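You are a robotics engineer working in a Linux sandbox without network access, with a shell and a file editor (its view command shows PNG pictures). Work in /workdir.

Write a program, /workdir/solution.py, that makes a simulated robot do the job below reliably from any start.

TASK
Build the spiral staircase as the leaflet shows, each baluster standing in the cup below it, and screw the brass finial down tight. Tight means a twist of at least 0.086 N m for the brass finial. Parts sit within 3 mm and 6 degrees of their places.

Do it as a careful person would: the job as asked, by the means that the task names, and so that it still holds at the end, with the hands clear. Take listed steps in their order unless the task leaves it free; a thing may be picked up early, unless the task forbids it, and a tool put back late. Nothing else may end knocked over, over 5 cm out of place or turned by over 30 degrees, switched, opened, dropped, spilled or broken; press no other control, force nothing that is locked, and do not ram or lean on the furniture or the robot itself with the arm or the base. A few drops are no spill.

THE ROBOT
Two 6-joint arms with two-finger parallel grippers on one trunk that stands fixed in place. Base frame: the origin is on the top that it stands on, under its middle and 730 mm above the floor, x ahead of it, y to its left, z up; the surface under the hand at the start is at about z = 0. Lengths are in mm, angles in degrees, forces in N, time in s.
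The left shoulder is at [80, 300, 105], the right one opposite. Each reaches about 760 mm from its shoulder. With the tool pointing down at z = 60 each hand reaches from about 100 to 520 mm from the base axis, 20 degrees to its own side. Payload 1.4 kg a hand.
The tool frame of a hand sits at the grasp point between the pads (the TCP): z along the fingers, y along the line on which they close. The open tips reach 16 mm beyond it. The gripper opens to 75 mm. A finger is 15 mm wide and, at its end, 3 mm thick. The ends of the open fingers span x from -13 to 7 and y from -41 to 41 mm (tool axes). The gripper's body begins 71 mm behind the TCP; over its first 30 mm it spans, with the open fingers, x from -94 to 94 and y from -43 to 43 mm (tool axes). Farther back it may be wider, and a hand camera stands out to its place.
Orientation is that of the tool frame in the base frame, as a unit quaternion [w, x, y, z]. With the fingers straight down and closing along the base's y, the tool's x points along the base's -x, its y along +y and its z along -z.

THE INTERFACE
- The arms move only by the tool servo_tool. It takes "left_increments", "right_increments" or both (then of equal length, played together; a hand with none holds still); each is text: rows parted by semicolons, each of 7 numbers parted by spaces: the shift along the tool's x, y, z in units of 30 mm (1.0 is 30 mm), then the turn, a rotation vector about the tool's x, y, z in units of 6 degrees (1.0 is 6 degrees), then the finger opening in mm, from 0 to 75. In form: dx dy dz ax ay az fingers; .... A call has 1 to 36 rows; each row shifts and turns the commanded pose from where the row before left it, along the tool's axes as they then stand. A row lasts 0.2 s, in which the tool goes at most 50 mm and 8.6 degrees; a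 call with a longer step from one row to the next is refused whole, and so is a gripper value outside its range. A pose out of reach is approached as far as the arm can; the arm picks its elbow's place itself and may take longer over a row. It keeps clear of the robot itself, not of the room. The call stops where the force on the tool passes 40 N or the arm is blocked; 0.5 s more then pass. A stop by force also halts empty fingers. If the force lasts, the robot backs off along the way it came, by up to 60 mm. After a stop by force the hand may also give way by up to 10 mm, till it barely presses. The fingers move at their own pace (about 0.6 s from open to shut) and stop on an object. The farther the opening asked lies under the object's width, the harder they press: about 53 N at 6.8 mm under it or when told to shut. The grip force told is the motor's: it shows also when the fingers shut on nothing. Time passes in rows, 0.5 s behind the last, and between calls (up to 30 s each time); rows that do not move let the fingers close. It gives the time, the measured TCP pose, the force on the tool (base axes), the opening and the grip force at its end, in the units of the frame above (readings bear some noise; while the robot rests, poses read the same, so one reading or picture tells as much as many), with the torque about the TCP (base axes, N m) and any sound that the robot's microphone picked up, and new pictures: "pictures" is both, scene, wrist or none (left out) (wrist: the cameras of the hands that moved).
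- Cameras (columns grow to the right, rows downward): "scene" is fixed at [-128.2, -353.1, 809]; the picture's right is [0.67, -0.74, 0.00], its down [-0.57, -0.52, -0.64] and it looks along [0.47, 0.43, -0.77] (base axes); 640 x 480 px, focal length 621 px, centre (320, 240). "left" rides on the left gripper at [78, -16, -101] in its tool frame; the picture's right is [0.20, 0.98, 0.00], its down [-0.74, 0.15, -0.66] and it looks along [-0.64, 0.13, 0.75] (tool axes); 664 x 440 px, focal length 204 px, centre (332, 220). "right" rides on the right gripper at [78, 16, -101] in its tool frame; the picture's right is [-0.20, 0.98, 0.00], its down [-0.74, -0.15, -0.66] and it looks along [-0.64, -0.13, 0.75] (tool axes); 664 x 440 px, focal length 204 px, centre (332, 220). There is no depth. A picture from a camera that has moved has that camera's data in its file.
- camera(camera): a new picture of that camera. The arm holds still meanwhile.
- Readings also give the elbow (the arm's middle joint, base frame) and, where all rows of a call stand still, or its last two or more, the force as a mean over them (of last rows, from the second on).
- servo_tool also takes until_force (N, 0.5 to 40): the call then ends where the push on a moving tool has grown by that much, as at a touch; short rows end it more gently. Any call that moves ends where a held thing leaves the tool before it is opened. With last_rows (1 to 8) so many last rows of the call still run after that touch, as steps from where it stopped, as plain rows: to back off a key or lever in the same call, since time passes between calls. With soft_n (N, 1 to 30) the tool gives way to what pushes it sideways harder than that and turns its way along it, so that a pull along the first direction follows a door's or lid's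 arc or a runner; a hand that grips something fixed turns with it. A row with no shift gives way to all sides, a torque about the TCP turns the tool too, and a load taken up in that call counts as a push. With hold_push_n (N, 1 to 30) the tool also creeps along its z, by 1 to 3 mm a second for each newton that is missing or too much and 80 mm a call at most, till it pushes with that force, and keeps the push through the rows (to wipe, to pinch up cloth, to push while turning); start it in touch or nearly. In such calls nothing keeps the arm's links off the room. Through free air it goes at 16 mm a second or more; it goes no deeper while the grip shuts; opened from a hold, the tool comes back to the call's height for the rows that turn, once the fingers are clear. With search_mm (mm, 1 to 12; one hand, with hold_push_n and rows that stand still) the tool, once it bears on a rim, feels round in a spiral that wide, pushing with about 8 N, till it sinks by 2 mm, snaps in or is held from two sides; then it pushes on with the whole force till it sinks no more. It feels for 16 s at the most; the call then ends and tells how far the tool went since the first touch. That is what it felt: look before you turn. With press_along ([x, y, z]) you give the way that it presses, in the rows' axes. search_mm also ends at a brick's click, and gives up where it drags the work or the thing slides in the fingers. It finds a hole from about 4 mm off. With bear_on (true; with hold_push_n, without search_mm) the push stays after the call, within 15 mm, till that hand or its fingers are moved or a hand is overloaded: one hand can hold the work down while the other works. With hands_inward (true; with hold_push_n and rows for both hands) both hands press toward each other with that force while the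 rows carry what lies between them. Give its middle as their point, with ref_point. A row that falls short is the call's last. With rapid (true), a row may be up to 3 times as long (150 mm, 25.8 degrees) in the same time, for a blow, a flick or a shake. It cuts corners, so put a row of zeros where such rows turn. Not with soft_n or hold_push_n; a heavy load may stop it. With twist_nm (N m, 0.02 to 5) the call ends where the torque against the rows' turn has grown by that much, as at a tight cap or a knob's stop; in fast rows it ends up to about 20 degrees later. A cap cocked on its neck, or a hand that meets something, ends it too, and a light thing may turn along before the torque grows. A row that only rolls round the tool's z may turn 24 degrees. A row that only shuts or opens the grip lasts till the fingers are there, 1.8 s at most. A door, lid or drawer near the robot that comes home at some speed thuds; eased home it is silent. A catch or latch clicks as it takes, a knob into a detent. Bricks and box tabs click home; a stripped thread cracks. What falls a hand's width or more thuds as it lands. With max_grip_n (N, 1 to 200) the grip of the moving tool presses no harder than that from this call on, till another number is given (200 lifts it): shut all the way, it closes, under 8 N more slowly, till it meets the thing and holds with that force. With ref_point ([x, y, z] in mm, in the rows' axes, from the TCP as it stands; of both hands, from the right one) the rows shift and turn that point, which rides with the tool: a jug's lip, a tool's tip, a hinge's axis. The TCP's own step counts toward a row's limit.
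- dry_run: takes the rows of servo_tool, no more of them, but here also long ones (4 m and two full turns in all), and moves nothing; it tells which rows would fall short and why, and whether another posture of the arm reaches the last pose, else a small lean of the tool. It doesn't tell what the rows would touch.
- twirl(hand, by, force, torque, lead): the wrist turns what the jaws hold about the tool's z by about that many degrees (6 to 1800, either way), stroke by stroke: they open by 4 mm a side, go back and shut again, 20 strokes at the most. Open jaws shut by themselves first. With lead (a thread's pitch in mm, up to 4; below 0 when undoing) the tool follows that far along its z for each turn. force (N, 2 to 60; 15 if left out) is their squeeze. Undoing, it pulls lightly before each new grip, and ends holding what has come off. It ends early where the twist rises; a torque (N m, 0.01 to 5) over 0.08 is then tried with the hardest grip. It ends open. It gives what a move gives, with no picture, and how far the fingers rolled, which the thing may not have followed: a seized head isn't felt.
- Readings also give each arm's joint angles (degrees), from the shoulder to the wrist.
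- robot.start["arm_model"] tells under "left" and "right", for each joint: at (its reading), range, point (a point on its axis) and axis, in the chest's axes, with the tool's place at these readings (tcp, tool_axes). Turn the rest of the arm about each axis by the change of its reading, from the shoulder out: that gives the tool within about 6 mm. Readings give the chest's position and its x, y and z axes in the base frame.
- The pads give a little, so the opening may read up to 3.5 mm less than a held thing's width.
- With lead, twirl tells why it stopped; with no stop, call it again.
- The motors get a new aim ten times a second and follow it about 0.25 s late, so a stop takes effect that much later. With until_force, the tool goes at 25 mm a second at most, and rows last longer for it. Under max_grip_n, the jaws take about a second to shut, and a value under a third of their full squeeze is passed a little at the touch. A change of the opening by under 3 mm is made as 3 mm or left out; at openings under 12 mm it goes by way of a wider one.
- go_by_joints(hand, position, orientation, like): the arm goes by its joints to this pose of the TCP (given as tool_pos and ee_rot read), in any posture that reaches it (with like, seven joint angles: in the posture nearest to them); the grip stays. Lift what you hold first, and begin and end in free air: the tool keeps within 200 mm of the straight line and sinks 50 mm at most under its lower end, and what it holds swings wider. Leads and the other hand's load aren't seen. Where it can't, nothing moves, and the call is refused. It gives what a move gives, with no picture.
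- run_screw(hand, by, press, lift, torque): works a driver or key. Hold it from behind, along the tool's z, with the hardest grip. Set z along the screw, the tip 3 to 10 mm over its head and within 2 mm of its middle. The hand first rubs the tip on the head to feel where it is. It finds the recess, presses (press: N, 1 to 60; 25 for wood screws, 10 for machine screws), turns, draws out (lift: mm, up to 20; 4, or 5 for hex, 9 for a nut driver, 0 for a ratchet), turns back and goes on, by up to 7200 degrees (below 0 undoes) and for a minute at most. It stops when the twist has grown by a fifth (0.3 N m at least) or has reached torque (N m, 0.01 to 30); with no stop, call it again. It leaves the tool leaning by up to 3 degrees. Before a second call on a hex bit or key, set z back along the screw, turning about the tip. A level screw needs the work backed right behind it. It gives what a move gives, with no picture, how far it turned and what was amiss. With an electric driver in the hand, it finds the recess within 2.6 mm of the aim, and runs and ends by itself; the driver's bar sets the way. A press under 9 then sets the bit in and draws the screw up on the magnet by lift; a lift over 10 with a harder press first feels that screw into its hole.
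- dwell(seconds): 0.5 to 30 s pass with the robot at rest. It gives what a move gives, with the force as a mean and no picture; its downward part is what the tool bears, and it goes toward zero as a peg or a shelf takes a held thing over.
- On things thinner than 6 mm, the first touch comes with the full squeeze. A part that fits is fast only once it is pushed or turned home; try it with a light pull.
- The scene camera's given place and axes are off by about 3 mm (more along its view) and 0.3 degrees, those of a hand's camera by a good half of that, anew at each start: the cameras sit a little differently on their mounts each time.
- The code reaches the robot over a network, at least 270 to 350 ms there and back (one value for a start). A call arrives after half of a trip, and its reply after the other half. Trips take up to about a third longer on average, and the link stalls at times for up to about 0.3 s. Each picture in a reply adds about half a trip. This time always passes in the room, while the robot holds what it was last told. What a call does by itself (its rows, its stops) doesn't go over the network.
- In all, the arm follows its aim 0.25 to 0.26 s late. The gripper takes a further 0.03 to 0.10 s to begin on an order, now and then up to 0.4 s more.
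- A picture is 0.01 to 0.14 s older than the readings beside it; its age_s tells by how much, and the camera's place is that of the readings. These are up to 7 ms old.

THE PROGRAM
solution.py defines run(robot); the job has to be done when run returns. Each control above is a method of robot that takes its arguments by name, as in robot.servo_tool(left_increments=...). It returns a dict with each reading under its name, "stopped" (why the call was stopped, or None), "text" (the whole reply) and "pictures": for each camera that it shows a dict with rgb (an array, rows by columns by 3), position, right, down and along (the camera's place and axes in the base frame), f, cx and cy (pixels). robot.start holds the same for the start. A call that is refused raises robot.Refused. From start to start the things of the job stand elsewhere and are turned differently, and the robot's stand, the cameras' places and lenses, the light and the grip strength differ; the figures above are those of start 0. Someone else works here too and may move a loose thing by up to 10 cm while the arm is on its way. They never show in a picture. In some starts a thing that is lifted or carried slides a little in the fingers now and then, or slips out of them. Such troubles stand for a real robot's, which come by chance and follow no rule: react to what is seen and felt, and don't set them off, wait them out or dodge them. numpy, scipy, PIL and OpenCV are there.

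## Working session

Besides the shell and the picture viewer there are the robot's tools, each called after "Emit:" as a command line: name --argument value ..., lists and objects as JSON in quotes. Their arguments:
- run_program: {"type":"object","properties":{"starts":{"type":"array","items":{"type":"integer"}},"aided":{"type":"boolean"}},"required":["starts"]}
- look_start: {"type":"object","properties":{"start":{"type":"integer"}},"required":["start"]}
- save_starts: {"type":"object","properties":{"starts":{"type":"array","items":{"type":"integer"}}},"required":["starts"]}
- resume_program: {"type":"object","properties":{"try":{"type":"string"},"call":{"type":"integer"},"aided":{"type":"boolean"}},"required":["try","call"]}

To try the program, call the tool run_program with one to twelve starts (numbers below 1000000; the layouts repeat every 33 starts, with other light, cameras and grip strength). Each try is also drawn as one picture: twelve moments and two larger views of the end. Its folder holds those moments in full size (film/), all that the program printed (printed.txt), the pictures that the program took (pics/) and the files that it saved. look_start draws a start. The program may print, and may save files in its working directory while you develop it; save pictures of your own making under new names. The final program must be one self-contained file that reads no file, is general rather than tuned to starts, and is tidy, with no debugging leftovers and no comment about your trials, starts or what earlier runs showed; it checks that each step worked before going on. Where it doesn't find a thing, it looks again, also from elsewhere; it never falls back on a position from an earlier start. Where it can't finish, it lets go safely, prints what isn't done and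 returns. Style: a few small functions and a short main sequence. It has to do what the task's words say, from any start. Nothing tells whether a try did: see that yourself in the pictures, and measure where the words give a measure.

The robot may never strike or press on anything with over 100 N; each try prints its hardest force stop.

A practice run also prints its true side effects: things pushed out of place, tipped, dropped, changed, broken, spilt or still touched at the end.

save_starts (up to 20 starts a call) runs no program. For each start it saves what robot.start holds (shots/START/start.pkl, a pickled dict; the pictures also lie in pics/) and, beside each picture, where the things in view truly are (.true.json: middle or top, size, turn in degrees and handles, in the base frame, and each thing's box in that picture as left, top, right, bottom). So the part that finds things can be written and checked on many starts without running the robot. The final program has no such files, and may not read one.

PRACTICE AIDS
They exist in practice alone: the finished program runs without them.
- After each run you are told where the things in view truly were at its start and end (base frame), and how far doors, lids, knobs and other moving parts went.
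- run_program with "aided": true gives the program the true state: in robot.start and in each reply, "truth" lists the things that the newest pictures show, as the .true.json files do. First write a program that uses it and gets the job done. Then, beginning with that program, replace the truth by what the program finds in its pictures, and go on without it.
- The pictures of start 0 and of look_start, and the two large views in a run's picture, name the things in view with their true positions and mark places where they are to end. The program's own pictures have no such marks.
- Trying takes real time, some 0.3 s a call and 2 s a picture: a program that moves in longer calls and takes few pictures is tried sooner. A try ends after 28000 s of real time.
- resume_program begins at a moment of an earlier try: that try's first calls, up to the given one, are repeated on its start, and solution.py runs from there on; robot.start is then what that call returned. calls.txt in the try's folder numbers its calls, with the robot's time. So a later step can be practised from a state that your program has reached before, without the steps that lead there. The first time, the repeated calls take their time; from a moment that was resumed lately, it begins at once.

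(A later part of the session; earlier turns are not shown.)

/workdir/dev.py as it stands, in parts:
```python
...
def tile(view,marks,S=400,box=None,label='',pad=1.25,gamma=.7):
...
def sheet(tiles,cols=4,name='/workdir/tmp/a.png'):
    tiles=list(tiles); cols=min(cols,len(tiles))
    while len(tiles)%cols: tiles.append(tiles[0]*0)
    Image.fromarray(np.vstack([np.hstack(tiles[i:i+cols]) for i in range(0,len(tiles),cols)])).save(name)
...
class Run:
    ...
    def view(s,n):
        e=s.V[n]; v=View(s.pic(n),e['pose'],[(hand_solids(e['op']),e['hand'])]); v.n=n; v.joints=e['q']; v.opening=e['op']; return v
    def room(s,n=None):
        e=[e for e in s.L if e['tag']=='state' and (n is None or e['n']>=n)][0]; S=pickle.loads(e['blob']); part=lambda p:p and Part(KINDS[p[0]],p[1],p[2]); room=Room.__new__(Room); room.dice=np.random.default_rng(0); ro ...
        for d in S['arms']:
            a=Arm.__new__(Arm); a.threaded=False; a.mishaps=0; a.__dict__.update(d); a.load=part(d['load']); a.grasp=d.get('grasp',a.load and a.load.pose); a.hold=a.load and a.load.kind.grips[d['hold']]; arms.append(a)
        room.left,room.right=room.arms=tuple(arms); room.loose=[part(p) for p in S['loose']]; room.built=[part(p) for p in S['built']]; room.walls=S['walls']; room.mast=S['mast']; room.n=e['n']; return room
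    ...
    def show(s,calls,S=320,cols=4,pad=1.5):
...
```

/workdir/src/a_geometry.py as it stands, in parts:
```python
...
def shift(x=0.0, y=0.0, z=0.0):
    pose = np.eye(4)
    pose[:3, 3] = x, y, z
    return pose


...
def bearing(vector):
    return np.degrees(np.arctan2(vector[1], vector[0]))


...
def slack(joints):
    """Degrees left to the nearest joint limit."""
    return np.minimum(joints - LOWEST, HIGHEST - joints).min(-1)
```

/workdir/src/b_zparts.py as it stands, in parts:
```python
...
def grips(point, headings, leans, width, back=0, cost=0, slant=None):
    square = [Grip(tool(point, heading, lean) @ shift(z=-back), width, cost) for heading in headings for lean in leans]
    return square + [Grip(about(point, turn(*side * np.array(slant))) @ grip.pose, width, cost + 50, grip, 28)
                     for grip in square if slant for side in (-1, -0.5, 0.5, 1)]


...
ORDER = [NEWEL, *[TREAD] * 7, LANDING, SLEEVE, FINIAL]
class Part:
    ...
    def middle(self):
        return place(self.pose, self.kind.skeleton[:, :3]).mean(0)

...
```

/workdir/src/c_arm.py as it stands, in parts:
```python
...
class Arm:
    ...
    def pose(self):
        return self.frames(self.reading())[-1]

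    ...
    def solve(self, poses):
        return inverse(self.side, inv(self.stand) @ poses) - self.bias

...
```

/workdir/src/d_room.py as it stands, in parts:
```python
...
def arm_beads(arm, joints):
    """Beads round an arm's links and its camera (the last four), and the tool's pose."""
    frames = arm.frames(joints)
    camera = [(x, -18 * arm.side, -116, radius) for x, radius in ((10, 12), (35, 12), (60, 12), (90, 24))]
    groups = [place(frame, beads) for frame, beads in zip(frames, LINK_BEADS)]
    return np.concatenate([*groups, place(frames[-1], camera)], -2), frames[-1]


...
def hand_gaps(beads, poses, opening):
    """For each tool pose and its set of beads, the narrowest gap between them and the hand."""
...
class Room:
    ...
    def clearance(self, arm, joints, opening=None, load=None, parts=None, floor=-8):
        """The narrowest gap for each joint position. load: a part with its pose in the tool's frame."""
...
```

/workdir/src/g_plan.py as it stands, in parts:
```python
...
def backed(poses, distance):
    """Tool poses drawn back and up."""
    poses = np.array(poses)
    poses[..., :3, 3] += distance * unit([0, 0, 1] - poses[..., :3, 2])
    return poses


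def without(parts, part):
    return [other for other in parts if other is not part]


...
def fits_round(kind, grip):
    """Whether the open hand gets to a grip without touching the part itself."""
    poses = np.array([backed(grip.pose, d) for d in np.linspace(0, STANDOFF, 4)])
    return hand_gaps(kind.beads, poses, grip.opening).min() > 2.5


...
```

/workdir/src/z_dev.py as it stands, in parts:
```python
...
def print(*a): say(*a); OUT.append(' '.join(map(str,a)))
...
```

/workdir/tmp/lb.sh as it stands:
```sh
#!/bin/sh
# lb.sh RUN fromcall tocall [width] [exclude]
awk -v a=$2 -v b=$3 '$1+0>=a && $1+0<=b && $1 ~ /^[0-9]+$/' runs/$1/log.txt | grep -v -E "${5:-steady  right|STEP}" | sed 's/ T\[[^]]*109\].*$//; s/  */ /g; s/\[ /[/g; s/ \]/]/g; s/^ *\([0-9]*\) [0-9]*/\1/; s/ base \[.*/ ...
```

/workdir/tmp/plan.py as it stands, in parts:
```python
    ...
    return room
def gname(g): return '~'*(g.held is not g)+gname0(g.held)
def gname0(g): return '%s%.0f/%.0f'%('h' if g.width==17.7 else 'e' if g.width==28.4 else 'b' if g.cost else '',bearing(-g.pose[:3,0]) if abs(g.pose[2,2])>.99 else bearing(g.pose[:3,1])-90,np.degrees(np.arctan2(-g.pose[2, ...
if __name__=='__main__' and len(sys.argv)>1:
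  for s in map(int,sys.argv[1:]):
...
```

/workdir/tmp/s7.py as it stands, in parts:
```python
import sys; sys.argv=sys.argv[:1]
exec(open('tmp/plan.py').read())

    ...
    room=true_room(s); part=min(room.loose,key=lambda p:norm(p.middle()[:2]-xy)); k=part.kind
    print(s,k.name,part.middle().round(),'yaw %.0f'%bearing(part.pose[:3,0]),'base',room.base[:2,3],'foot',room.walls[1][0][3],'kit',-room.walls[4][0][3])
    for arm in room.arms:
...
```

```bash
cd /workdir; export OMP_NUM_THREADS=1; cat > tmp/s12.py <<'E'
exec(open('dev.py').read())
src=open('tmp/plan.py').read(); exec(src[src.index('def gname(g)'):src.index("if __name__")])
def why(room,part,top=5):
    k=part.kind; others=without(room.parts,part); print(k.name,part.middle().round(),'up',part.pose[2,:3],'yaw %.0f'%bearing(part.pose[:3,0]))
    for arm in room.arms:
        T=part.pose@np.array([g.pose for g in k.grips]); P=np.array([backed(T,d) for d in (0,18,36)]+[shift(z=45)@T]); sl=(2*slack(arm.solve(P))-4).min(0)
        ok=[i for i in np.argsort(-sl) if sl[i]>-4 and fits_round(k,k.grips[i])]; W=room.walls; res=[]
        for i in ok:
            g=k.grips[i]; q=arm.solve(P[:,i]); room.walls=[]; c0=room.clearance(arm,q,opening=g.opening,parts=[]).min(); c1=room.clearance(arm,q[:3],opening=g.opening,parts=others).min(); cw=[]
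            for w in W: room.walls=[w]; cw.append(room.clearance(arm,q,opening=g.opening,parts=[]).min())
            room.walls=W; res.append((min(c0,c1,*cw,sl[i]),'%s j%.0f f%.0f p%.0f w%d:%.0f'%(gname(g),sl[i],c0,c1,np.argmin(cw),min(cw))))
        print('  ',arm.name,len(ok),[r[1] for r in sorted(res)[::-1][:top]])
E
python - <<'E'
exec(open('tmp/s12.py').read())
for name,n in (('036_start7',571),('036_start2',538),('036_start0',759)):
    r=Run(name); room=r.room(n); room.margin=3
    for p in room.loose:
        if p.kind is ORDER[len(room.built)-1]: why(room,p)
    print([w for w in room.walls[:3]])
r=Run('036_start9'); out=[]
r.show([261,266],S=320,cols=4,pad=1.3)
for n in r.V:
    if 257<=n[0]<=266: print(n[0],[(t['centre'],t['yaw'],t['tilt']) for t in r.V[n]['truth'] if 'tread' in t['name'] and abs(t['centre'][0]-376)<30 and t['centre'][1]<-100])
E
```

```text
tread [179.  61.  19.] up [ 0.41 -0.74 -0.54] yaw 35
   left 2 ['b-185/68 j31 f-65 p-65 w0:-65', 'e-192/60 j15 f-85 p-85 w0:-85']
   right 0 []
[[(0, -1, 0, np.float64(450.0))], [(-1, 0, 0.22, np.float64(529.0804332968444)), (0, -1, 0, np.float64(-29.515733358033344)), (0, 0, 1, -275)], [(-1, 0, 0.22, np.float64(529.0804332968444)), (0, 1, 0, np.float64(255.51573335803334))]]
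tread [503. 387.   7.] up [-0.19  0.97  0.18] yaw 21
   left 24 ['h-30/40 j62 f-10 p-17 w1:-15', 'h0/40 j26 f-6 p-19 w1:-9', 'h-15/62 j73 f1 p-19 w0:1', 'h0/56 j44 f-11 p-19 w0:-11', 'h0/62 j55 f-14 p-19 w0:-14']
   right 0 []
[[(0, -1, 0, np.float64(750.0))], [(-1, 0, 0.22, np.float64(515.1232149358374)), (0, -1, 0, np.float64(238.8034680100992)), (0, 0, 1, -275)], [(-1, 0, 0.22, np.float64(515.1232149358374)), (0, 1, 0, np.float64(-36.80346801009921))]]
finial [498. 169.  10.] up [-0.88 -0.01 -0.47] yaw 145
   left 5 ['~b0/135 j72 f7 p-18 w1:-31', 'b0/135 j64 f10 p-1 w1:-39', '~b0/135 j43 f6 p6 w1:-47', 'b0/120 j9 f11 p1 w1:-62', '~b0/120 j15 f8 p-25 w1:-63']
   right 0 []
[[(0, -1, 0, np.float64(458.0))], [(-1, 0, 0.22, np.float64(517.9206993743742)), (0, -1, 0, np.float64(-40.31884663254925)), (0, 0, 1, -275)], [(-1, 0, 0.22, np.float64(517.9206993743742)), (0, 1, 0, np.float64(254.31884663254925))]]
257 [([376.0, -147.0, 42.0], 2.0, 0)]
259 [([376.0, -147.0, 42.0], 2.0, 0)]
261 [([376.0, -147.0, 42.0], 2.0, 0)]
266 [([376.0, -157.0, 75.0], 20.0, 6)]
```

View /workdir/tmp/a.png

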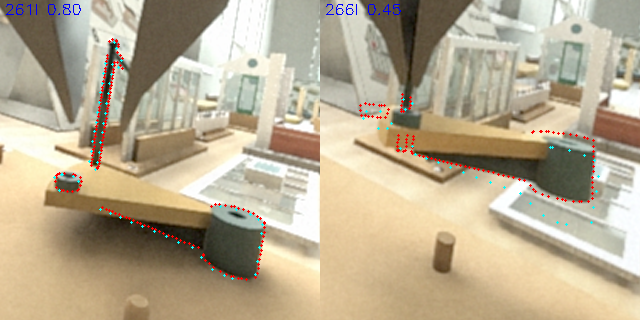

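```bash
cd /workdir; echo == 14; tmp/lb.sh 036_start14 500 700 125 'STEP|steady  right|refit'; echo == 25; tmp/lb.sh 036_start25 505 545 150
```

```text
== 14
501 search tread [367 -19 43]
520 found; missing []
520 found; missing []
520 take left tread@[392 -41 8] e-192/40 False
534 took hand[1 -0 -0][2 0 0] w26 Lt0.73
534 thread 120.0
538 sight [-3 -0 113] a120 hand[2 -0 0][2 1 0] w26 lag[-0 0 -1] Lt0.82 Lr0.42
542 Trouble: the pole is not where it should be.
542 steady left
545 relocate 
576 thread 170.0
580 sight [0 -0 112] a170 hand[1 -0 -1][1 -0 0] w26 lag[-0 0 -1] Lt0.80 Lr0.30 Lt0.76 Lr0.98
584 sight [1 0 108] a170 hand[-1 -0 1][1 2 0] w26 lag[-0 0 0] Lt0.75 Lr0.95
588 sight [0 0 102] a170 hand[-1 -0 -0][1 0 0] w26 lag[0 -0 -2] Lt0.69 Lr0.98
590 sight [1 -0 92] a170 hand[-3 -0 3][1 4 0] w26 lag[-0 -0 -1] Lt0.74 Lr0.96
590 lower [446 58 124] ..
600 lags -1 -4 -4 -5 3 15 -5 -4 way [[91.0, 170], [7.0, 170]]
600 set_home 170.0
601 sight [0 -0 2] a173 hand[-6 -1 3][1 5 2] w26 lag[-0 0 -3] Lt0.89 Lt0.94
603 sight [0 -0 7] a169 hand[-5 -1 5][1 6 1] w26 lag[-0 0 -1] Lt0.80 Lt0.80
607 accept False [0 0 1] [-3 0 169] tread [422 84 157] y123 T[418 84 157] y122 t9 Lt0.89 Lt0.92
607 take left tread@[447 58 126] -102/40 True
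621 took hand[1 0 -0][0 -0 0] w3 Lt0.77
621 lower [446 58 124] ..
626 lags -2 -2 -2 1 way [[10.0, 168], [7.0, 135]]
626 set_home 135.0
627 sight [-0 -0 4] a136 hand[1 0 -1][1 -0 0] w3 lag[-0 -0 -1] Lt0.65 Lt0.85
631 accept False [-0 -0 -0] [-1 3 135] tread [439 92 156] y88 T[434 93 157] y88 t9 Lt0.64 Lt0.81
631 take left tread@[447 58 125] b-50/68 True
644 took hand[1 -2 0][2 -0 2] w2 Lt0.64
644 lower [447 58 125] ..
672 Trouble: the tread sticks on the pole.
672 steady left
675 sight [-0 0 16] a19 hand[0 -3 1][3 1 4] w2 lag[1 -1 -2] Lt0.64 Lt0.75
675 lower [447 58 125] ..
693 Trouble: the tread sticks on the pole.
693 steady left
== 25
505 restage right tread@[557 -6 2] h-180/-20 [215 12 2]
505 take right tread@[557 -6 2] h-180/-20
509 refit True tread [533 18 36] y102 T[530 18 35] y101 t17 lag[-0 0 2] Rt0.78
513 refit True tread [533 16 34] y102 T[530 18 35] y101 t17 lag[0 0 10] Rt0.80
517 refit True tread [533 16 34] y102 T[530 18 35] y101 t17 lag[-0 -1 33] Rt0.81
521 !! servo_tool stopped in row 1 (right hand): the force on the tool passed its limit at 40 N (the reading {'stops so far': '1, the hardest at 40 N'
521 Trouble: the right arm was stopped: stopped in row 1 (right hand): the force on the tool passed its limit at 40 N (the readings are from after the
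521 steady left
527 restage right tread@[556 -10 2] h-180/-0 [215 52 2]
527 take right tread@[556 -10 2] h-180/-0
531 refit True tread [534 16 35] y102 T[530 18 35] y101 t17 lag[-0 -0 2] Rt0.85
534 refit True tread [533 16 36] y102 T[530 18 35] y101 t17 lag[-0 -0 -2] Rt0.88
538 Trouble: the right arm cannot reach a pose.
538 steady left
540 set_aside right
540 put_down right [221 -50 2]
```

```bash
cd /workdir; export OMP_NUM_THREADS=1; python - <<'E'
exec(open('dev.py').read())
for s in (14,):
    r=Run('036_start%d'%s); p=None
    for n in r.V:
        T=[(t['centre'],t['yaw'],t['tilt']) for t in r.V[n]['truth'] if 'base' in t['name']]
        if T and T!=p: print(n[0],T,end='; '); p=T
r=Run('036_start25'); sheet([tile(r.view((n,'right')),[],420,box=(112,0,440),label=n) for n in (509,513,517)],3)
E
echo; tmp/lb.sh 036_start14 325 501 125 'STEP|steady  right|refit True|sight|found'
```

```text
2 [([389.0, 121.0, 109.0], -90.0, 0)]; 499 [([341.0, -17.0, 131.0], -147.0, 56)]; 505 [([443.0, 57.0, 118.0], -150.0, 7)]; 627 [([443.0, 58.0, 118.0], -150.0, 7)]; 675 [([443.0, 58.0, 118.0], -151.0, 7)]; 
329 took hand[0 -0 0][0 0 -0] w3 Lt0.73
329 thread -5.0
343 lower [393 121 82] ..
347 Trouble: the left arm cannot reach a pose.
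347 steady left
350 lower [393 121 82] ..
351 Trouble: the left arm cannot reach a pose.
351 steady left
354 lower [392 122 82] ..
355 Trouble: the left arm cannot reach a pose.
355 steady left
358 lower [392 122 82] ..
358 Trouble: the left arm cannot reach a pose.
358 steady left
361 take left tread@[393 122 144] h-30/62 True
366 refit False tread [419 108 181] y-41 T[419 112 118] y-30 t2 lag[0 0 -1] Lt0.20
366 Trouble: the tread is not where it was.
366 steady left
368 search tread [428 87 184]
387 take left tread@[393 122 82] h0/62 True
401 took hand[1 0 -0][-0 -1 0] w17 Lt0.98
401 lower [392 122 82] ..
405 lags -5 -0 0 5 5 6 -1 5 -0 way [[6.0, 13], [7.0, 0]]
405 set_home 0.0
410 accept False [-4 -0 1] [0 3 -0] tread [417 106 117] y-44 T[416 105 118] y-44 t2 Lt0.85 Lt0.92
410 take left tread@[391 124 83] 78/60 True
424 took hand[-0 2 -1][-1 -0 -2] w2 Lt0.88
424 lower [394 121 82] [[8 -1]
426 lags 3 way [[9.0, -1], [7.0, 0]]
426 set_home 0.0
431 accept True [-0 -0 0] [0 1 -1] tread [419 105 118] y-44 T[416 105 118] y-44 t2 Lt0.82 Lt0.91
431 take left tread@[449 -169 9] -102/40 False
444 took hand[1 0 -1][-0 0 0] w3 Lt0.92
444 thread 70.0
454 lower [393 122 99] ..
463 lags 2 0 1 1 1 1 0 0 way [[108.0, 70], [7.0, 70]]
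463 set_home 70.0
468 accept False [-0 -0 1] [-1 1 70] tread [404 150 134] y57 T[401 150 135] y57 t2 Lt0.89 Lt0.89
468 take left tread@[393 121 100] b-80/68 True
481 took hand[0 1 -0][2 0 2] w2 Lt0.76
481 lower [393 120 99] ..
490 lags -5 -2 -0 0 1 3 3 3 way [[1.0, 73], [7.0, 0]]
490 set_home 0.0
495 accept True [-0 0 0] [-0 2 -0] tread [423 119 135] y-15 T[420 120 135] y-15 t2 Lt0.91 Lt0.88
495 take left tread@[418 -33 7] e-192/50 False
499 refit False tread [383 -36 39] y157 T[356 -41 41] y157 t10 lag[10 -14 27] Lt0.41
499 Trouble: the tread is not where it was.
499 steady left
501 search tread [367 -19 43]
```

View /workdir/tmp/a.png

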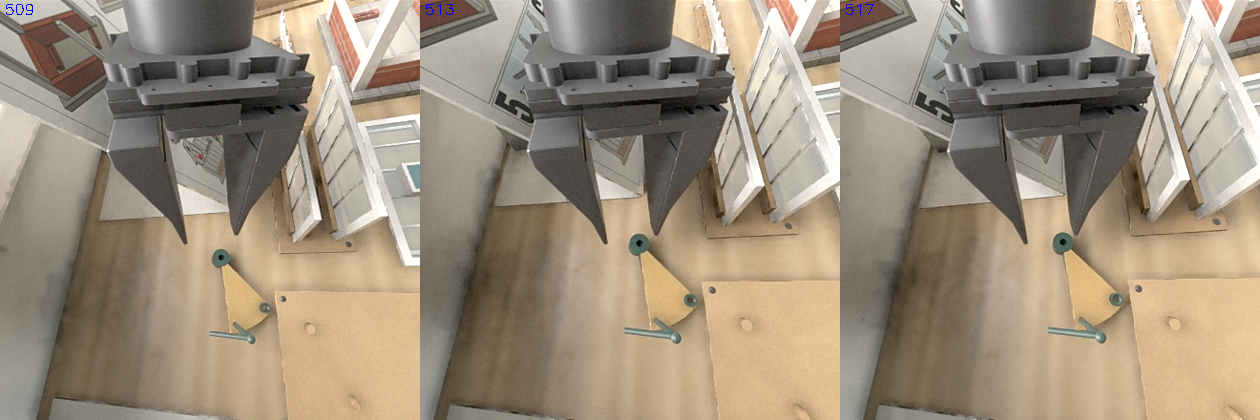

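```bash
cd /workdir; export OMP_NUM_THREADS=1; python - <<'E'
exec(open('tmp/s12.py').read())
r=Run('036_start14'); room=r.room(495); room.margin=3; a=room.left
goal=[e for e in r.L if e['tag']=='rest' and e['n']>495][0]
print(goal['n'],a.aim,goal['aim'],goal['q'])
route=room.route(a,goal['aim'],20); print(route.round())
for s,e in zip(route,route[1:]):
    for q in np.linspace(s,e,9):
        beads,pose=arm_beads(a,q); th=np.vstack([p.beads() for p in room.built])
        d=norm(beads[:,None,:3]-th[:,:3],axis=2)-beads[:,3:]-th[:,3]; i,j=np.unravel_index(d.argmin(),d.shape)
        print(pose[:3,3].round(),'c%.0f'%room.clearance(a,q)[0],'bead',i,'%.0f'%d.min(),th[j,:3].round(),'hand %.0f'%hand_gaps(th,pose[None],19)[0])
sheet([tile(r.view((n,'left')),[],640,box=(0,-112,664),label=n) for n in (495,499)],2)
E
grep -E '^ *49[5-9]' runs/036_start14/calls.txt | cut -c1-150
```

```text
498 [   4.26   35.2    66.31   87.98   21.39 -100.81] [ 59.71   1.96 110.7   24.63 121.     2.88] [ 59.7   0.8 109.5  19.9 122.    3.3]
[[   4.   35.   66.   88.   21. -101.]
 [  60.    2.  111.   25.  121.    3.]]
[455. 136. 165.] c-99 bead 12 97 [393. 121. 215.] hand 11
[429. 114. 139.] c0 bead 12 51 [393. 121. 215.] hand 1
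[409.  98. 119.] c-18 bead 12 9 [393. 121. 215.] hand -18
[395.  84. 107.] c-22 bead 12 -22 [393. 121. 215.] hand -18
[384.  69. 102.] c-8 bead 12 -7 [393. 121. 215.] hand -8
[374.  53. 104.] c-6 bead 12 28 [393. 121. 215.] hand -6
[361.  35. 111.] c3 bead 12 64 [393. 121. 215.] hand 4
[347.  16. 123.] c26 bead 18 96 [334. 104.  87.] hand 26
[328.  -1. 138.] c40 bead 18 125 [334. 104.  87.] hand 40
495 1368.9 s camera
496 1372.5 s servo_tool
497 1373.5 s go_by_joints
498 1381.0 s servo_tool
499 1381.3 s camera
```

View /workdir/tmp/a.png

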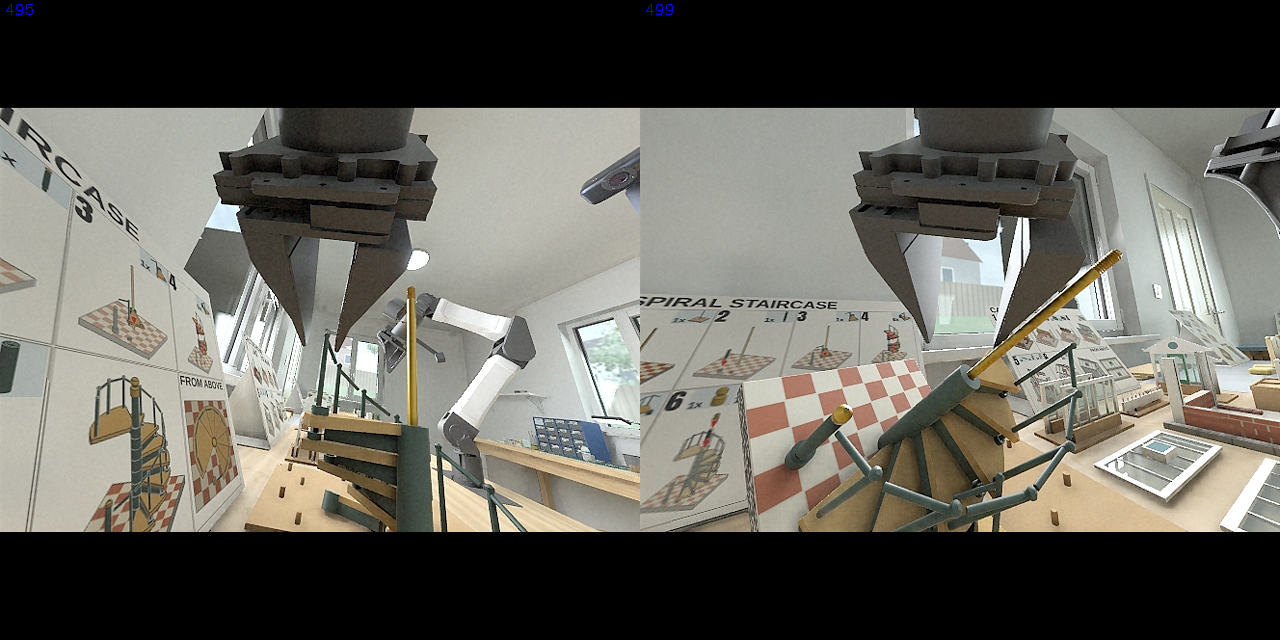

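```bash
cd /workdir; X='STEP|steady|refit True|found'; for a in "0 372 400" "4 478 496" "7 332 356" "24 360 385"; do set -- $a; echo == $1; tmp/lb.sh 036_start$1 $2 $3 120 "$X"; done; sed -n '/^LOWEST/,$p' src/a_geometry.py | cut -c1-170
```

```text
== 0
386 lags -5 -3 -2 -3 -4 -4 -2 -5 -4 -3 -3 -1 -2 -0 1 7 10 1 -1 way [[6.0, 146], [7.0, 0]]
386 set_home 0.0
387 sight [0 0 4] a3 hand[1 -6 1][-1 -0 4] w2 lag[0 2 -0] Lt0.72 Lt0.81
389 sight [-0 0 6] a0 hand[0 -6 1][-1 -0 5] w2 lag[0 0 -0] Lt0.75 Lt0.83
391 Trouble: the left arm cannot reach a pose.
393 take left tread@[372 126 84] 78/50 True
== 4
487 lags -6 -3 -3 -3 -6 -5 -5 -4 -2 -3 -1 -0 4 way [[8.0, 122], [7.0, 0]]
487 set_home 0.0
488 sight [-0 0 5] a1 hand[-0 -0 2][3 0 3] w2 lag[0 0 -1] Lt0.78 Lt0.91
490 Trouble: the left arm cannot reach a pose.
492 take left tread@[356 216 99] b-65/58 True
== 7
339 lags -8 -5 -7 -2 -3 -2 1 -1 -0 0 1 1 2 5 4 2 2 4 4 1 way [[4.0, 159], [7.0, 35]]
339 set_home 35.0
340 sight [0 0 8] a40 hand[1 -7 1][-0 0 4] w2 lag[1 1 3] Lt0.81 Lt0.80
342 sight [0 0 8] a36 hand[2 -9 1][-0 0 6] w2 lag[0 1 1] Lt0.81 Lt0.85
344 Trouble: the left arm cannot reach a pose.
346 take left tread@[395 112 66] 78/50 True
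== 24
372 lags -4 -4 2 1 0 0 0 2 -1 0 1 2 3 3 5 6 7 4 9 7 way [[5.0, 152], [7.0, 0]]
372 set_home 0.0
373 sight [-0 0 9] a2 hand[1 -7 -0][0 0 4] w2 lag[1 2 4] Lt0.78 Lt0.85
375 Trouble: the left arm cannot reach a pose.
377 take left tread@[352 99 86] 78/50 True
LOWEST = np.array([-148, -88, 2, -88, 2, -118.0])
HIGHEST = np.array([173, 118, 175, 88, 178, 118.0])
WRIST_TO_TCP = np.array([44, 0, 166.3])


def tool(position, heading, lean):
    """Tool pose whose fingers lean from straight down toward the heading, the camera trailing."""
    return shift(*position) @ turn(z=heading) @ turn(y=-lean) @ DOWN


def joint_turns(axis, angles):
    a, b = (axis + 1) % 3, (axis + 2) % 3
    poses = np.zeros(np.shape(angles) + (4, 4)) + np.eye(4)
    cos, sin = np.cos(np.radians(angles)), np.sin(np.radians(angles))
    poses[..., a, a], poses[..., a, b], poses[..., b, a], poses[..., b, b] = cos, -sin, sin, cos
    return poses


def links(side, joints):
    """Frames of shoulder, elbow, forearm's end and tool; side is 1 for the left arm, -1 for the right."""
    q = np.moveaxis(np.asarray(joints, float), -1, 0)
    shoulder = shift(60, 300 * side, 105) @ joint_turns(2, -side * q[0]) @ shift(x=20)
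    elbow = shoulder @ joint_turns(1, q[1]) @ shift(z=264)
    forearm = elbow @ joint_turns(1, q[2] - 90) @ shift(245, 0, 60)
    wrist = forearm @ joint_turns(1, q[3] - 90) @ shift(z=-74) @ joint_turns(0, side * (q[4] - 90))
    return shoulder, elbow, forearm, wrist @ joint_turns(2, side * q[5]) @ DOWN @ shift(*WRIST_TO_TCP)


def forward(side, joints):
    return links(side, joints)[-1]


def inverse(side, poses):
    """Joint angles for tool poses; very large where a pose is out of reach."""
    poses = np.asarray(poses)
    wrist = poses[..., :3, 3] - poses[..., :3, :3] @ WRIST_TO_TCP - [60, 300 * side, 105]
    azimuth = np.degrees(np.arctan2(wrist[..., 1], wrist[..., 0]))
    local = joint_turns(2, -azimuth) @ poses @ DOWN
    pitch = np.arctan2(local[..., 0, 2], local[..., 2, 2])
    swing = np.arcsin(np.clip(-local[..., 1, 2], -1, 1))
    roll = np.arctan2(local[..., 1, 0], local[..., 1, 1])
    x = np.hypot(wrist[..., 0], wrist[..., 1]) - 20 + 74 * np.sin(pitch)
    z = wrist[..., 2] + 74 * np.cos(pitch)
    forearm = np.hypot(245, 60)
    cos = (x * x + z * z - 264 ** 2 - forearm ** 2) / (2 * 264 * forearm)
    bend = np.arccos(np.clip(cos, -1, 1))
    q2 = np.degrees(np.arctan2(x, z) - np.arctan2(forearm * np.sin(bend), 264 + forearm * cos))
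    q3 = np.degrees(bend + np.arctan2(60, 245))
    joints = np.stack([-side * azimuth, q2, q3, np.degrees(pitch) + 180 - q2 - q3,
                       90 + side * np.degrees(swing), side * np.degrees(roll)], -1)
    return np.where(np.abs(cos)[..., None] < 0.985, joints, 999.0)


def slack(joints):
    """Degrees left to the nearest joint limit."""
    return np.minimum(joints - LOWEST, HIGHEST - joints).min(-1)
```

```bash
cd /workdir; X='STEP|steady|refit True|found'; for a in "3 468 560" "18 380 450" "24 585 650" "4 700 722" "4 405 416" "10 482 488" "24 538 548"; do set -- $a; echo == $1; tmp/lb.sh 036_start$1 $2 $3 135 "$X" | head -22; done
```

```text
== 3
472 took hand[0 0 2][-2 0 -0] w3 Lt0.82
472 thread -10.0
476 sight [2 0 132] a-10 hand[0 -0 2][-2 0 -0] w3 lag[-0 -0 1] Lt0.85 Lr0.58
480 sight [-0 0 125] a-11 hand[0 0 2][-2 0 -1] w3 lag[-0 0 1] Lt0.83 Lr0.71
482 sight [0 0 108] a-9 hand[0 0 2][-2 0 -1] w3 lag[0 0 0] Lt0.81 Lr0.94
482 lower [430 533 99] ..
500 Trouble: the tread sticks on the pole.
503 sight [-0 0 85] a-9 hand[0 0 2][-1 0 -0] w3 lag[-0 0 -0] Lt0.82 Lt0.00
503 lower [428 534 99] ..
520 Trouble: the tread sticks on the pole.
523 sight [-0 -0 71] a-5 hand[0 0 1][0 0 0] w3 lag[0 -0 -2] Lt0.86 Lt0.35
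523 lower [428 534 99] ..
539 Trouble: the tread sticks on the pole.
542 sight [-0 0 73] a-4 hand[0 2 1][1 -0 0] w3 lag[0 -0 -1] Lt0.88 Lt0.27
542 lower [428 534 99] ..
558 Trouble: the tread sticks on the pole.
== 18
381 took hand[0 0 0][-0 0 -0] w3 Lt0.93
381 thread 40.0
386 sight [-0 -0 164] a40 hand[0 0 0][-1 0 -0] w3 lag[0 -0 0] Lt0.82 Lr0.96
388 sight [0 -0 158] a40 hand[0 0 0][-1 0 -0] w3 lag[0 -0 0] Lt0.88 Lr0.93
392 sight [-0 0 156] a40 hand[0 0 0][-0 -0 -0] w3 lag[0 0 -1] Lt0.92 Lr0.93
394 sight [0 -0 140] a40 hand[0 0 0][-0 -0 -0] w3 lag[0 -0 -1] Lt0.91 Lr0.99
394 lower [404 124 65] ..
414 Trouble: the tread sticks on the pole.
417 sight [-0 0 97] a23 hand[0 -0 1][-1 0 -0] w3 lag[-0 -0 -0] Lt0.80 Lt0.84
417 lower [405 123 65] ..
437 Trouble: the tread sticks on the pole.
440 sight [-0 0 38] a9 hand[0 -0 1][-2 0 -0] w3 lag[0 0 -2] Lt0.71 Lt0.81
440 lower [405 124 65] ..
446 lags 8 11 10 7 4 11 12 8 10 9 13 13 -2 1 11 8 11 9 9 6 7 10 16 10 10 8 5 6 way [[39.0, 10], [7.0, 0]]
446 set_home 0.0
447 sight [0 -0 11] a-0 hand[-0 -0 1][-1 0 0] w3 lag[-0 0 6] Lt0.75 Lt0.96
== 24
586 sight [1 -1 113] a29 hand[0 -0 -0][-0 -0 -0] w3 lag[0 -0 -1] Lt0.91 Lr0.97
590 sight [-0 0 108] a30 hand[0 -0 -0][-0 0 -0] w3 lag[0 0 2] Lt0.90 Lr0.97
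592 sight [0 0 91] a30 hand[0 -0 -0][-0 0 -0] w3 lag[0 0 0] Lt0.91 Lr1.00
592 lower [352 99 116] ..
613 Trouble: the tread sticks on the pole.
616 sight [0 0 18] a4 hand[0 -0 -0][-0 0 -0] w3 lag[-0 -1 0] Lt0.81 Lt0.82
616 lower [352 97 116] ..
625 lags -1 2 9 8 10 10 6 11 8 12 11 7 10 10 8 9 7 3 way [[19.0, 5], [7.0, 0]]
625 set_home 0.0
626 sight [0 0 10] a-0 hand[0 -0 0][-0 0 -0] w3 lag[0 1 4] Lt0.84 Lt0.96
630 accept True [-0 -0 0] [-1 2 -0] tread [379 114 151] y17 T[381 115 152] y17 t2 Lt0.97 Lt0.97
630 take left landing@[412 361 2] 90/40 False
644 took hand[-2 0 2][-0 2 -1] w4 Ll0.95
644 thread 150.0
648 sight [-0 -1 99] a150 hand[-2 0 2][-0 2 -1] w4 lag[0 -0 0] Ll0.93 Lr0.88
650 sight [1 2 87] a150 hand[-2 0 2][-0 2 -1] w4 lag[-0 0 0] Ll0.93 Lr0.92
== 4
700 took hand[3 -1 -3][-0 -0 -0] w16 Lf0.70
700 thread -65.0
705 Trouble: the base is not where it should be.
708 relocate 
712 thread -65.0
717 Trouble: the base is not where it should be.
720 relocate 
== 4
411 took hand[0 -0 -1][-0 0 0] w16 Rt0.84
411 put_down right [77 -167 2]
413 !! servo_tool None {'right hand out of reach, approached as far as the arm can': "row 21 (row 21: the arm would meet the robot's bo
413 Trouble: the right arm was stopped: out of reach.
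416 set_aside right
416 put_down right [168 -12 2]
== 10
482 restage right tread@[403 134 107] ~78/60 [84 -92 2]
482 take right tread@[403 134 107] ~78/60
486 refit False tread [440 131 135] y-7 T[445 134 135] y-12 t2 lag[-0 -1 3] Lt0.78 Lt0.57 Lt0.00 Rt0.39
486 Trouble: the tread is not where it was.
488 search tread [459 118 131]
== 24
542 took hand[0 -1 2][-0 0 0] w26 Lt0.90
542 thread -5.0
547 Trouble: the pole is not where it should be.
```

```bash
cd /workdir; export OMP_NUM_THREADS=1; X='STEP|steady|refit True|found'; tmp/lb.sh 036_start10 465 482 135 "$X"; tmp/lb.sh 036_start3 556 600 135 "$X" | head -14;  python - <<'E'
exec(open('tmp/s12.py').read())
from PIL import Image
ims=[]
for name,calls in (('036_start10',range(470,483)),('036_start4',(705,717)),('036_start24',(547,)),('036_start14',(538,542))):
    r=Run(name); calls=[n[0] for n in r.V if n[0] in calls][-3:]; r.show(calls,S=320,cols=len(calls),pad=1.2); ims.append(np.array(Image.open('tmp/a.png')))
A=np.hstack(ims); A=np.pad(A,((0,0),(0,-A.shape[1]%1280),(0,0))); Image.fromarray(np.vstack(np.split(A,A.shape[1]//1280,1))).save('tmp/a.png')
E
```

```text
482 restage right tread@[403 134 107] ~78/60 [84 -92 2]
482 take right tread@[403 134 107] ~78/60
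558 Trouble: the tread sticks on the pole.
562 refit False tread [457 542 209] y4 T[453 539 135] y9 t2 lag[-2 1 6] Lt0.12
563 search tread [478 534 211]
583 take left tread@[431 533 98] 78/50 True
597 took hand[0 0 -3][0 0 -0] w2 Lt0.88
597 lower [428 534 99] [[10 -1]
599 lags -0 3 11 11 11 9 10 9 13 8 10 7 14 8 9 8 10 9 9 10 11 9 9 11 10 12 16 9 12 9 9 11 10 10 10 -6 way [[10.0, -1], [7.0, 0]]
599 set_home 0.0
600 sight [-0 -0 2] a0 hand[0 0 -3][0 0 -0] w2 lag[1 -1 -3] Lt0.91 Lt0.94
```

View /workdir/tmp/a.png

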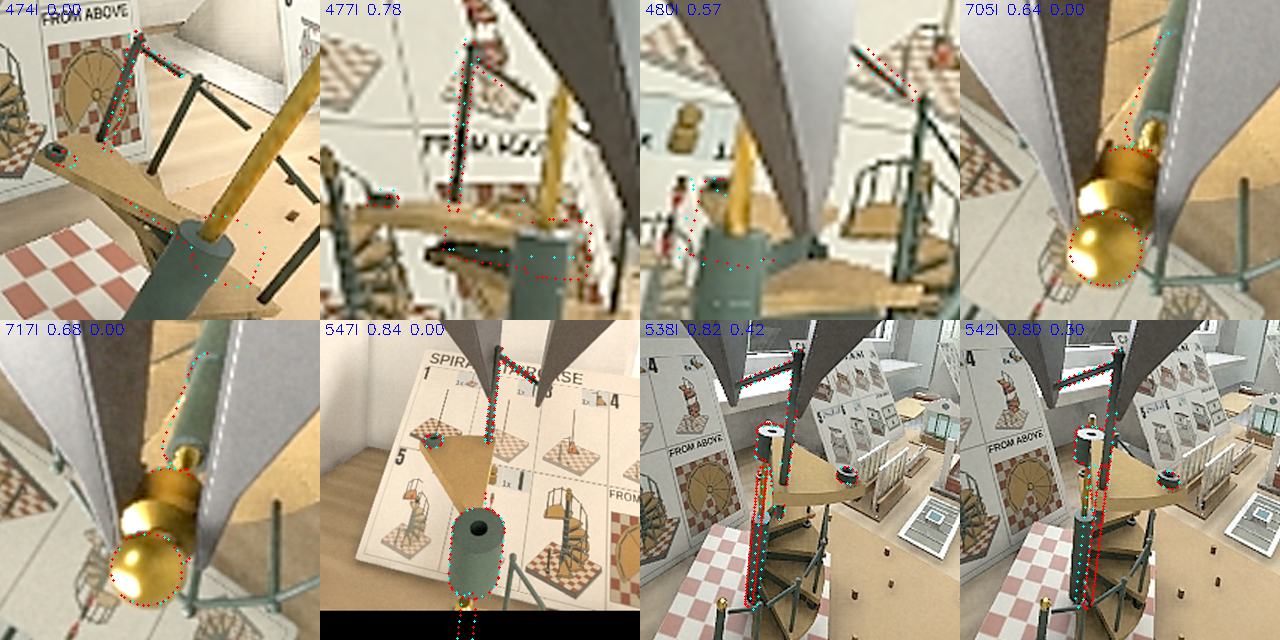

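```bash
cd /workdir && wc -l src/*.py && cat mk.sh && cat src/a_geometry.py
```

```text
  143 src/a_geometry.py
  345 src/b_vision.py
  132 src/b_zparts.py
  151 src/c_arm.py
  151 src/d_room.py
  117 src/e_find.py
  145 src/f_survey.py
  166 src/g_plan.py
  415 src/h_work.py
   67 src/i_main.py
  110 src/z_dev.py
 1942 total
#!/bin/sh
# ./mk.sh final | ./mk.sh 'LIMIT=3;TROUBLES=2' [RUN CALL]
cd /workdir
if [ "$1" = final ]; then cat src/[a-y]_*.py > solution.py; else cat src/[a-z]_*.py > solution.py; echo "$1" >> solution.py; fi
if [ -n "$2" ]; then python - "$2" "$3" >> solution.py <<'PY'
import pickle,glob,sys,base64
e=[e for e in pickle.load(open(glob.glob('/workdir/runs/%s*'%sys.argv[1])[0]+'/log.pkl','rb')) if e['tag']=='state' and e['n']==int(sys.argv[2])][0]
print('STATE=%r'%base64.b64encode(e['blob']))
PY
fi
python -m py_compile solution.py && wc -l solution.py
"""Builds the spiral staircase: newel post, seven treads, landing, sleeve and finial."""
from collections import Counter
from contextlib import suppress
from functools import cached_property, lru_cache
from itertools import chain, product

import cv2
import numpy as np
from numpy.linalg import inv, norm
from scipy.optimize import least_squares
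from scipy.sparse.csgraph import dijkstra
from scipy.spatial import ConvexHull


class Trouble(Exception):
    """A step that did not work."""


# ---------------------------------------------------------------- poses (4 x 4, mm and degrees)

def shift(x=0.0, y=0.0, z=0.0):
    pose = np.eye(4)
    pose[:3, 3] = x, y, z
    return pose


def turn(x=0.0, y=0.0, z=0.0):
    pose = np.eye(4)
    pose[:3, :3] = cv2.Rodrigues(np.radians([x, y, z]))[0]
    return pose


def rotation(pose):
    return np.degrees(cv2.Rodrigues(np.ascontiguousarray(pose[:3, :3]))[0].ravel())


def about(point, motion):
    return shift(*point) @ motion @ shift(*-np.asarray(point))


def place(pose, points):
    """Points, or beads (x, y, z, radius), carried by a pose or by each of an array of poses."""
    points = np.asarray(points, float)
    offset = pose[..., :3, 3] if pose.ndim == 2 else pose[..., None, :3, 3]
    moved = points[..., :3] @ np.swapaxes(pose[..., :3, :3], -1, -2) + offset
    return np.concatenate([moved, points[..., 3:] + 0 * moved[..., :1]], -1)


def unit(vectors):
    return vectors / (norm(vectors, axis=-1, keepdims=True) + 1e-9)


def polar(radius, angle, z):
    return np.array([radius * np.cos(np.radians(angle)), radius * np.sin(np.radians(angle)), z])


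def bearing(vector):
    return np.degrees(np.arctan2(vector[1], vector[0]))


def wrap(angle):
    return (angle + 180) % 360 - 180


def between(start, end, step=10.0, angle=4.0):
    """Poses along the straight way from start (left out) to end."""
    move, spin = end[:3, 3] - start[:3, 3], rotation(inv(start) @ end)
    count = int(np.ceil(max(norm(move) / step, norm(spin) / angle, 1e-6)))
    return [shift(*move * i / count) @ start @ turn(*spin * i / count) for i in range(1, count + 1)]


def from_reading(position, quaternion):
    w, axis = quaternion[0], np.array(quaternion[1:])
    return shift(*position) @ turn(*unit(axis) * np.degrees(2 * np.arctan2(norm(axis), w)))


def quaternion_of(pose):
    spin = rotation(pose)
    half = np.radians(norm(spin)) / 2
    return [float(v) for v in (np.cos(half), *unit(spin) * np.sin(half))]


# ---------------------------------------------------------------- kinematics

DOWN = np.diag([-1.0, 1, -1, 1])
LOWEST = np.array([-148, -88, 2, -88, 2, -118.0])
HIGHEST = np.array([173, 118, 175, 88, 178, 118.0])
WRIST_TO_TCP = np.array([44, 0, 166.3])


def tool(position, heading, lean):
    """Tool pose whose fingers lean from straight down toward the heading, the camera trailing."""
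    return shift(*position) @ turn(z=heading) @ turn(y=-lean) @ DOWN


def joint_turns(axis, angles):
    a, b = (axis + 1) % 3, (axis + 2) % 3
    poses = np.zeros(np.shape(angles) + (4, 4)) + np.eye(4)
    cos, sin = np.cos(np.radians(angles)), np.sin(np.radians(angles))
    poses[..., a, a], poses[..., a, b], poses[..., b, a], poses[..., b, b] = cos, -sin, sin, cos
    return poses


def links(side, joints):
    """Frames of shoulder, elbow, forearm's end and tool; side is 1 for the left arm, -1 for the right."""
    q = np.moveaxis(np.asarray(joints, float), -1, 0)
    shoulder = shift(60, 300 * side, 105) @ joint_turns(2, -side * q[0]) @ shift(x=20)
    elbow = shoulder @ joint_turns(1, q[1]) @ shift(z=264)
    forearm = elbow @ joint_turns(1, q[2] - 90) @ shift(245, 0, 60)
    wrist = forearm @ joint_turns(1, q[3] - 90) @ shift(z=-74) @ joint_turns(0, side * (q[4] - 90))
    return shoulder, elbow, forearm, wrist @ joint_turns(2, side * q[5]) @ DOWN @ shift(*WRIST_TO_TCP)


def forward(side, joints):
    return links(side, joints)[-1]


def inverse(side, poses):
    """Joint angles for tool poses; very large where a pose is out of reach."""
    poses = np.asarray(poses)
    wrist = poses[..., :3, 3] - poses[..., :3, :3] @ WRIST_TO_TCP - [60, 300 * side, 105]
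    azimuth = np.degrees(np.arctan2(wrist[..., 1], wrist[..., 0]))
    local = joint_turns(2, -azimuth) @ poses @ DOWN
    pitch = np.arctan2(local[..., 0, 2], local[..., 2, 2])
    swing = np.arcsin(np.clip(-local[..., 1, 2], -1, 1))
    roll = np.arctan2(local[..., 1, 0], local[..., 1, 1])
    x = np.hypot(wrist[..., 0], wrist[..., 1]) - 20 + 74 * np.sin(pitch)
    z = wrist[..., 2] + 74 * np.cos(pitch)
    forearm = np.hypot(245, 60)
    cos = (x * x + z * z - 264 ** 2 - forearm ** 2) / (2 * 264 * forearm)
    bend = np.arccos(np.clip(cos, -1, 1))
    q2 = np.degrees(np.arctan2(x, z) - np.arctan2(forearm * np.sin(bend), 264 + forearm * cos))
    q3 = np.degrees(bend + np.arctan2(60, 245))
    joints = np.stack([-side * azimuth, q2, q3, np.degrees(pitch) + 180 - q2 - q3,
                       90 + side * np.degrees(swing), side * np.degrees(roll)], -1)
    return np.where(np.abs(cos)[..., None] < 0.985, joints, 999.0)


def slack(joints):
    """Degrees left to the nearest joint limit."""
    return np.minimum(joints - LOWEST, HIGHEST - joints).min(-1)
```

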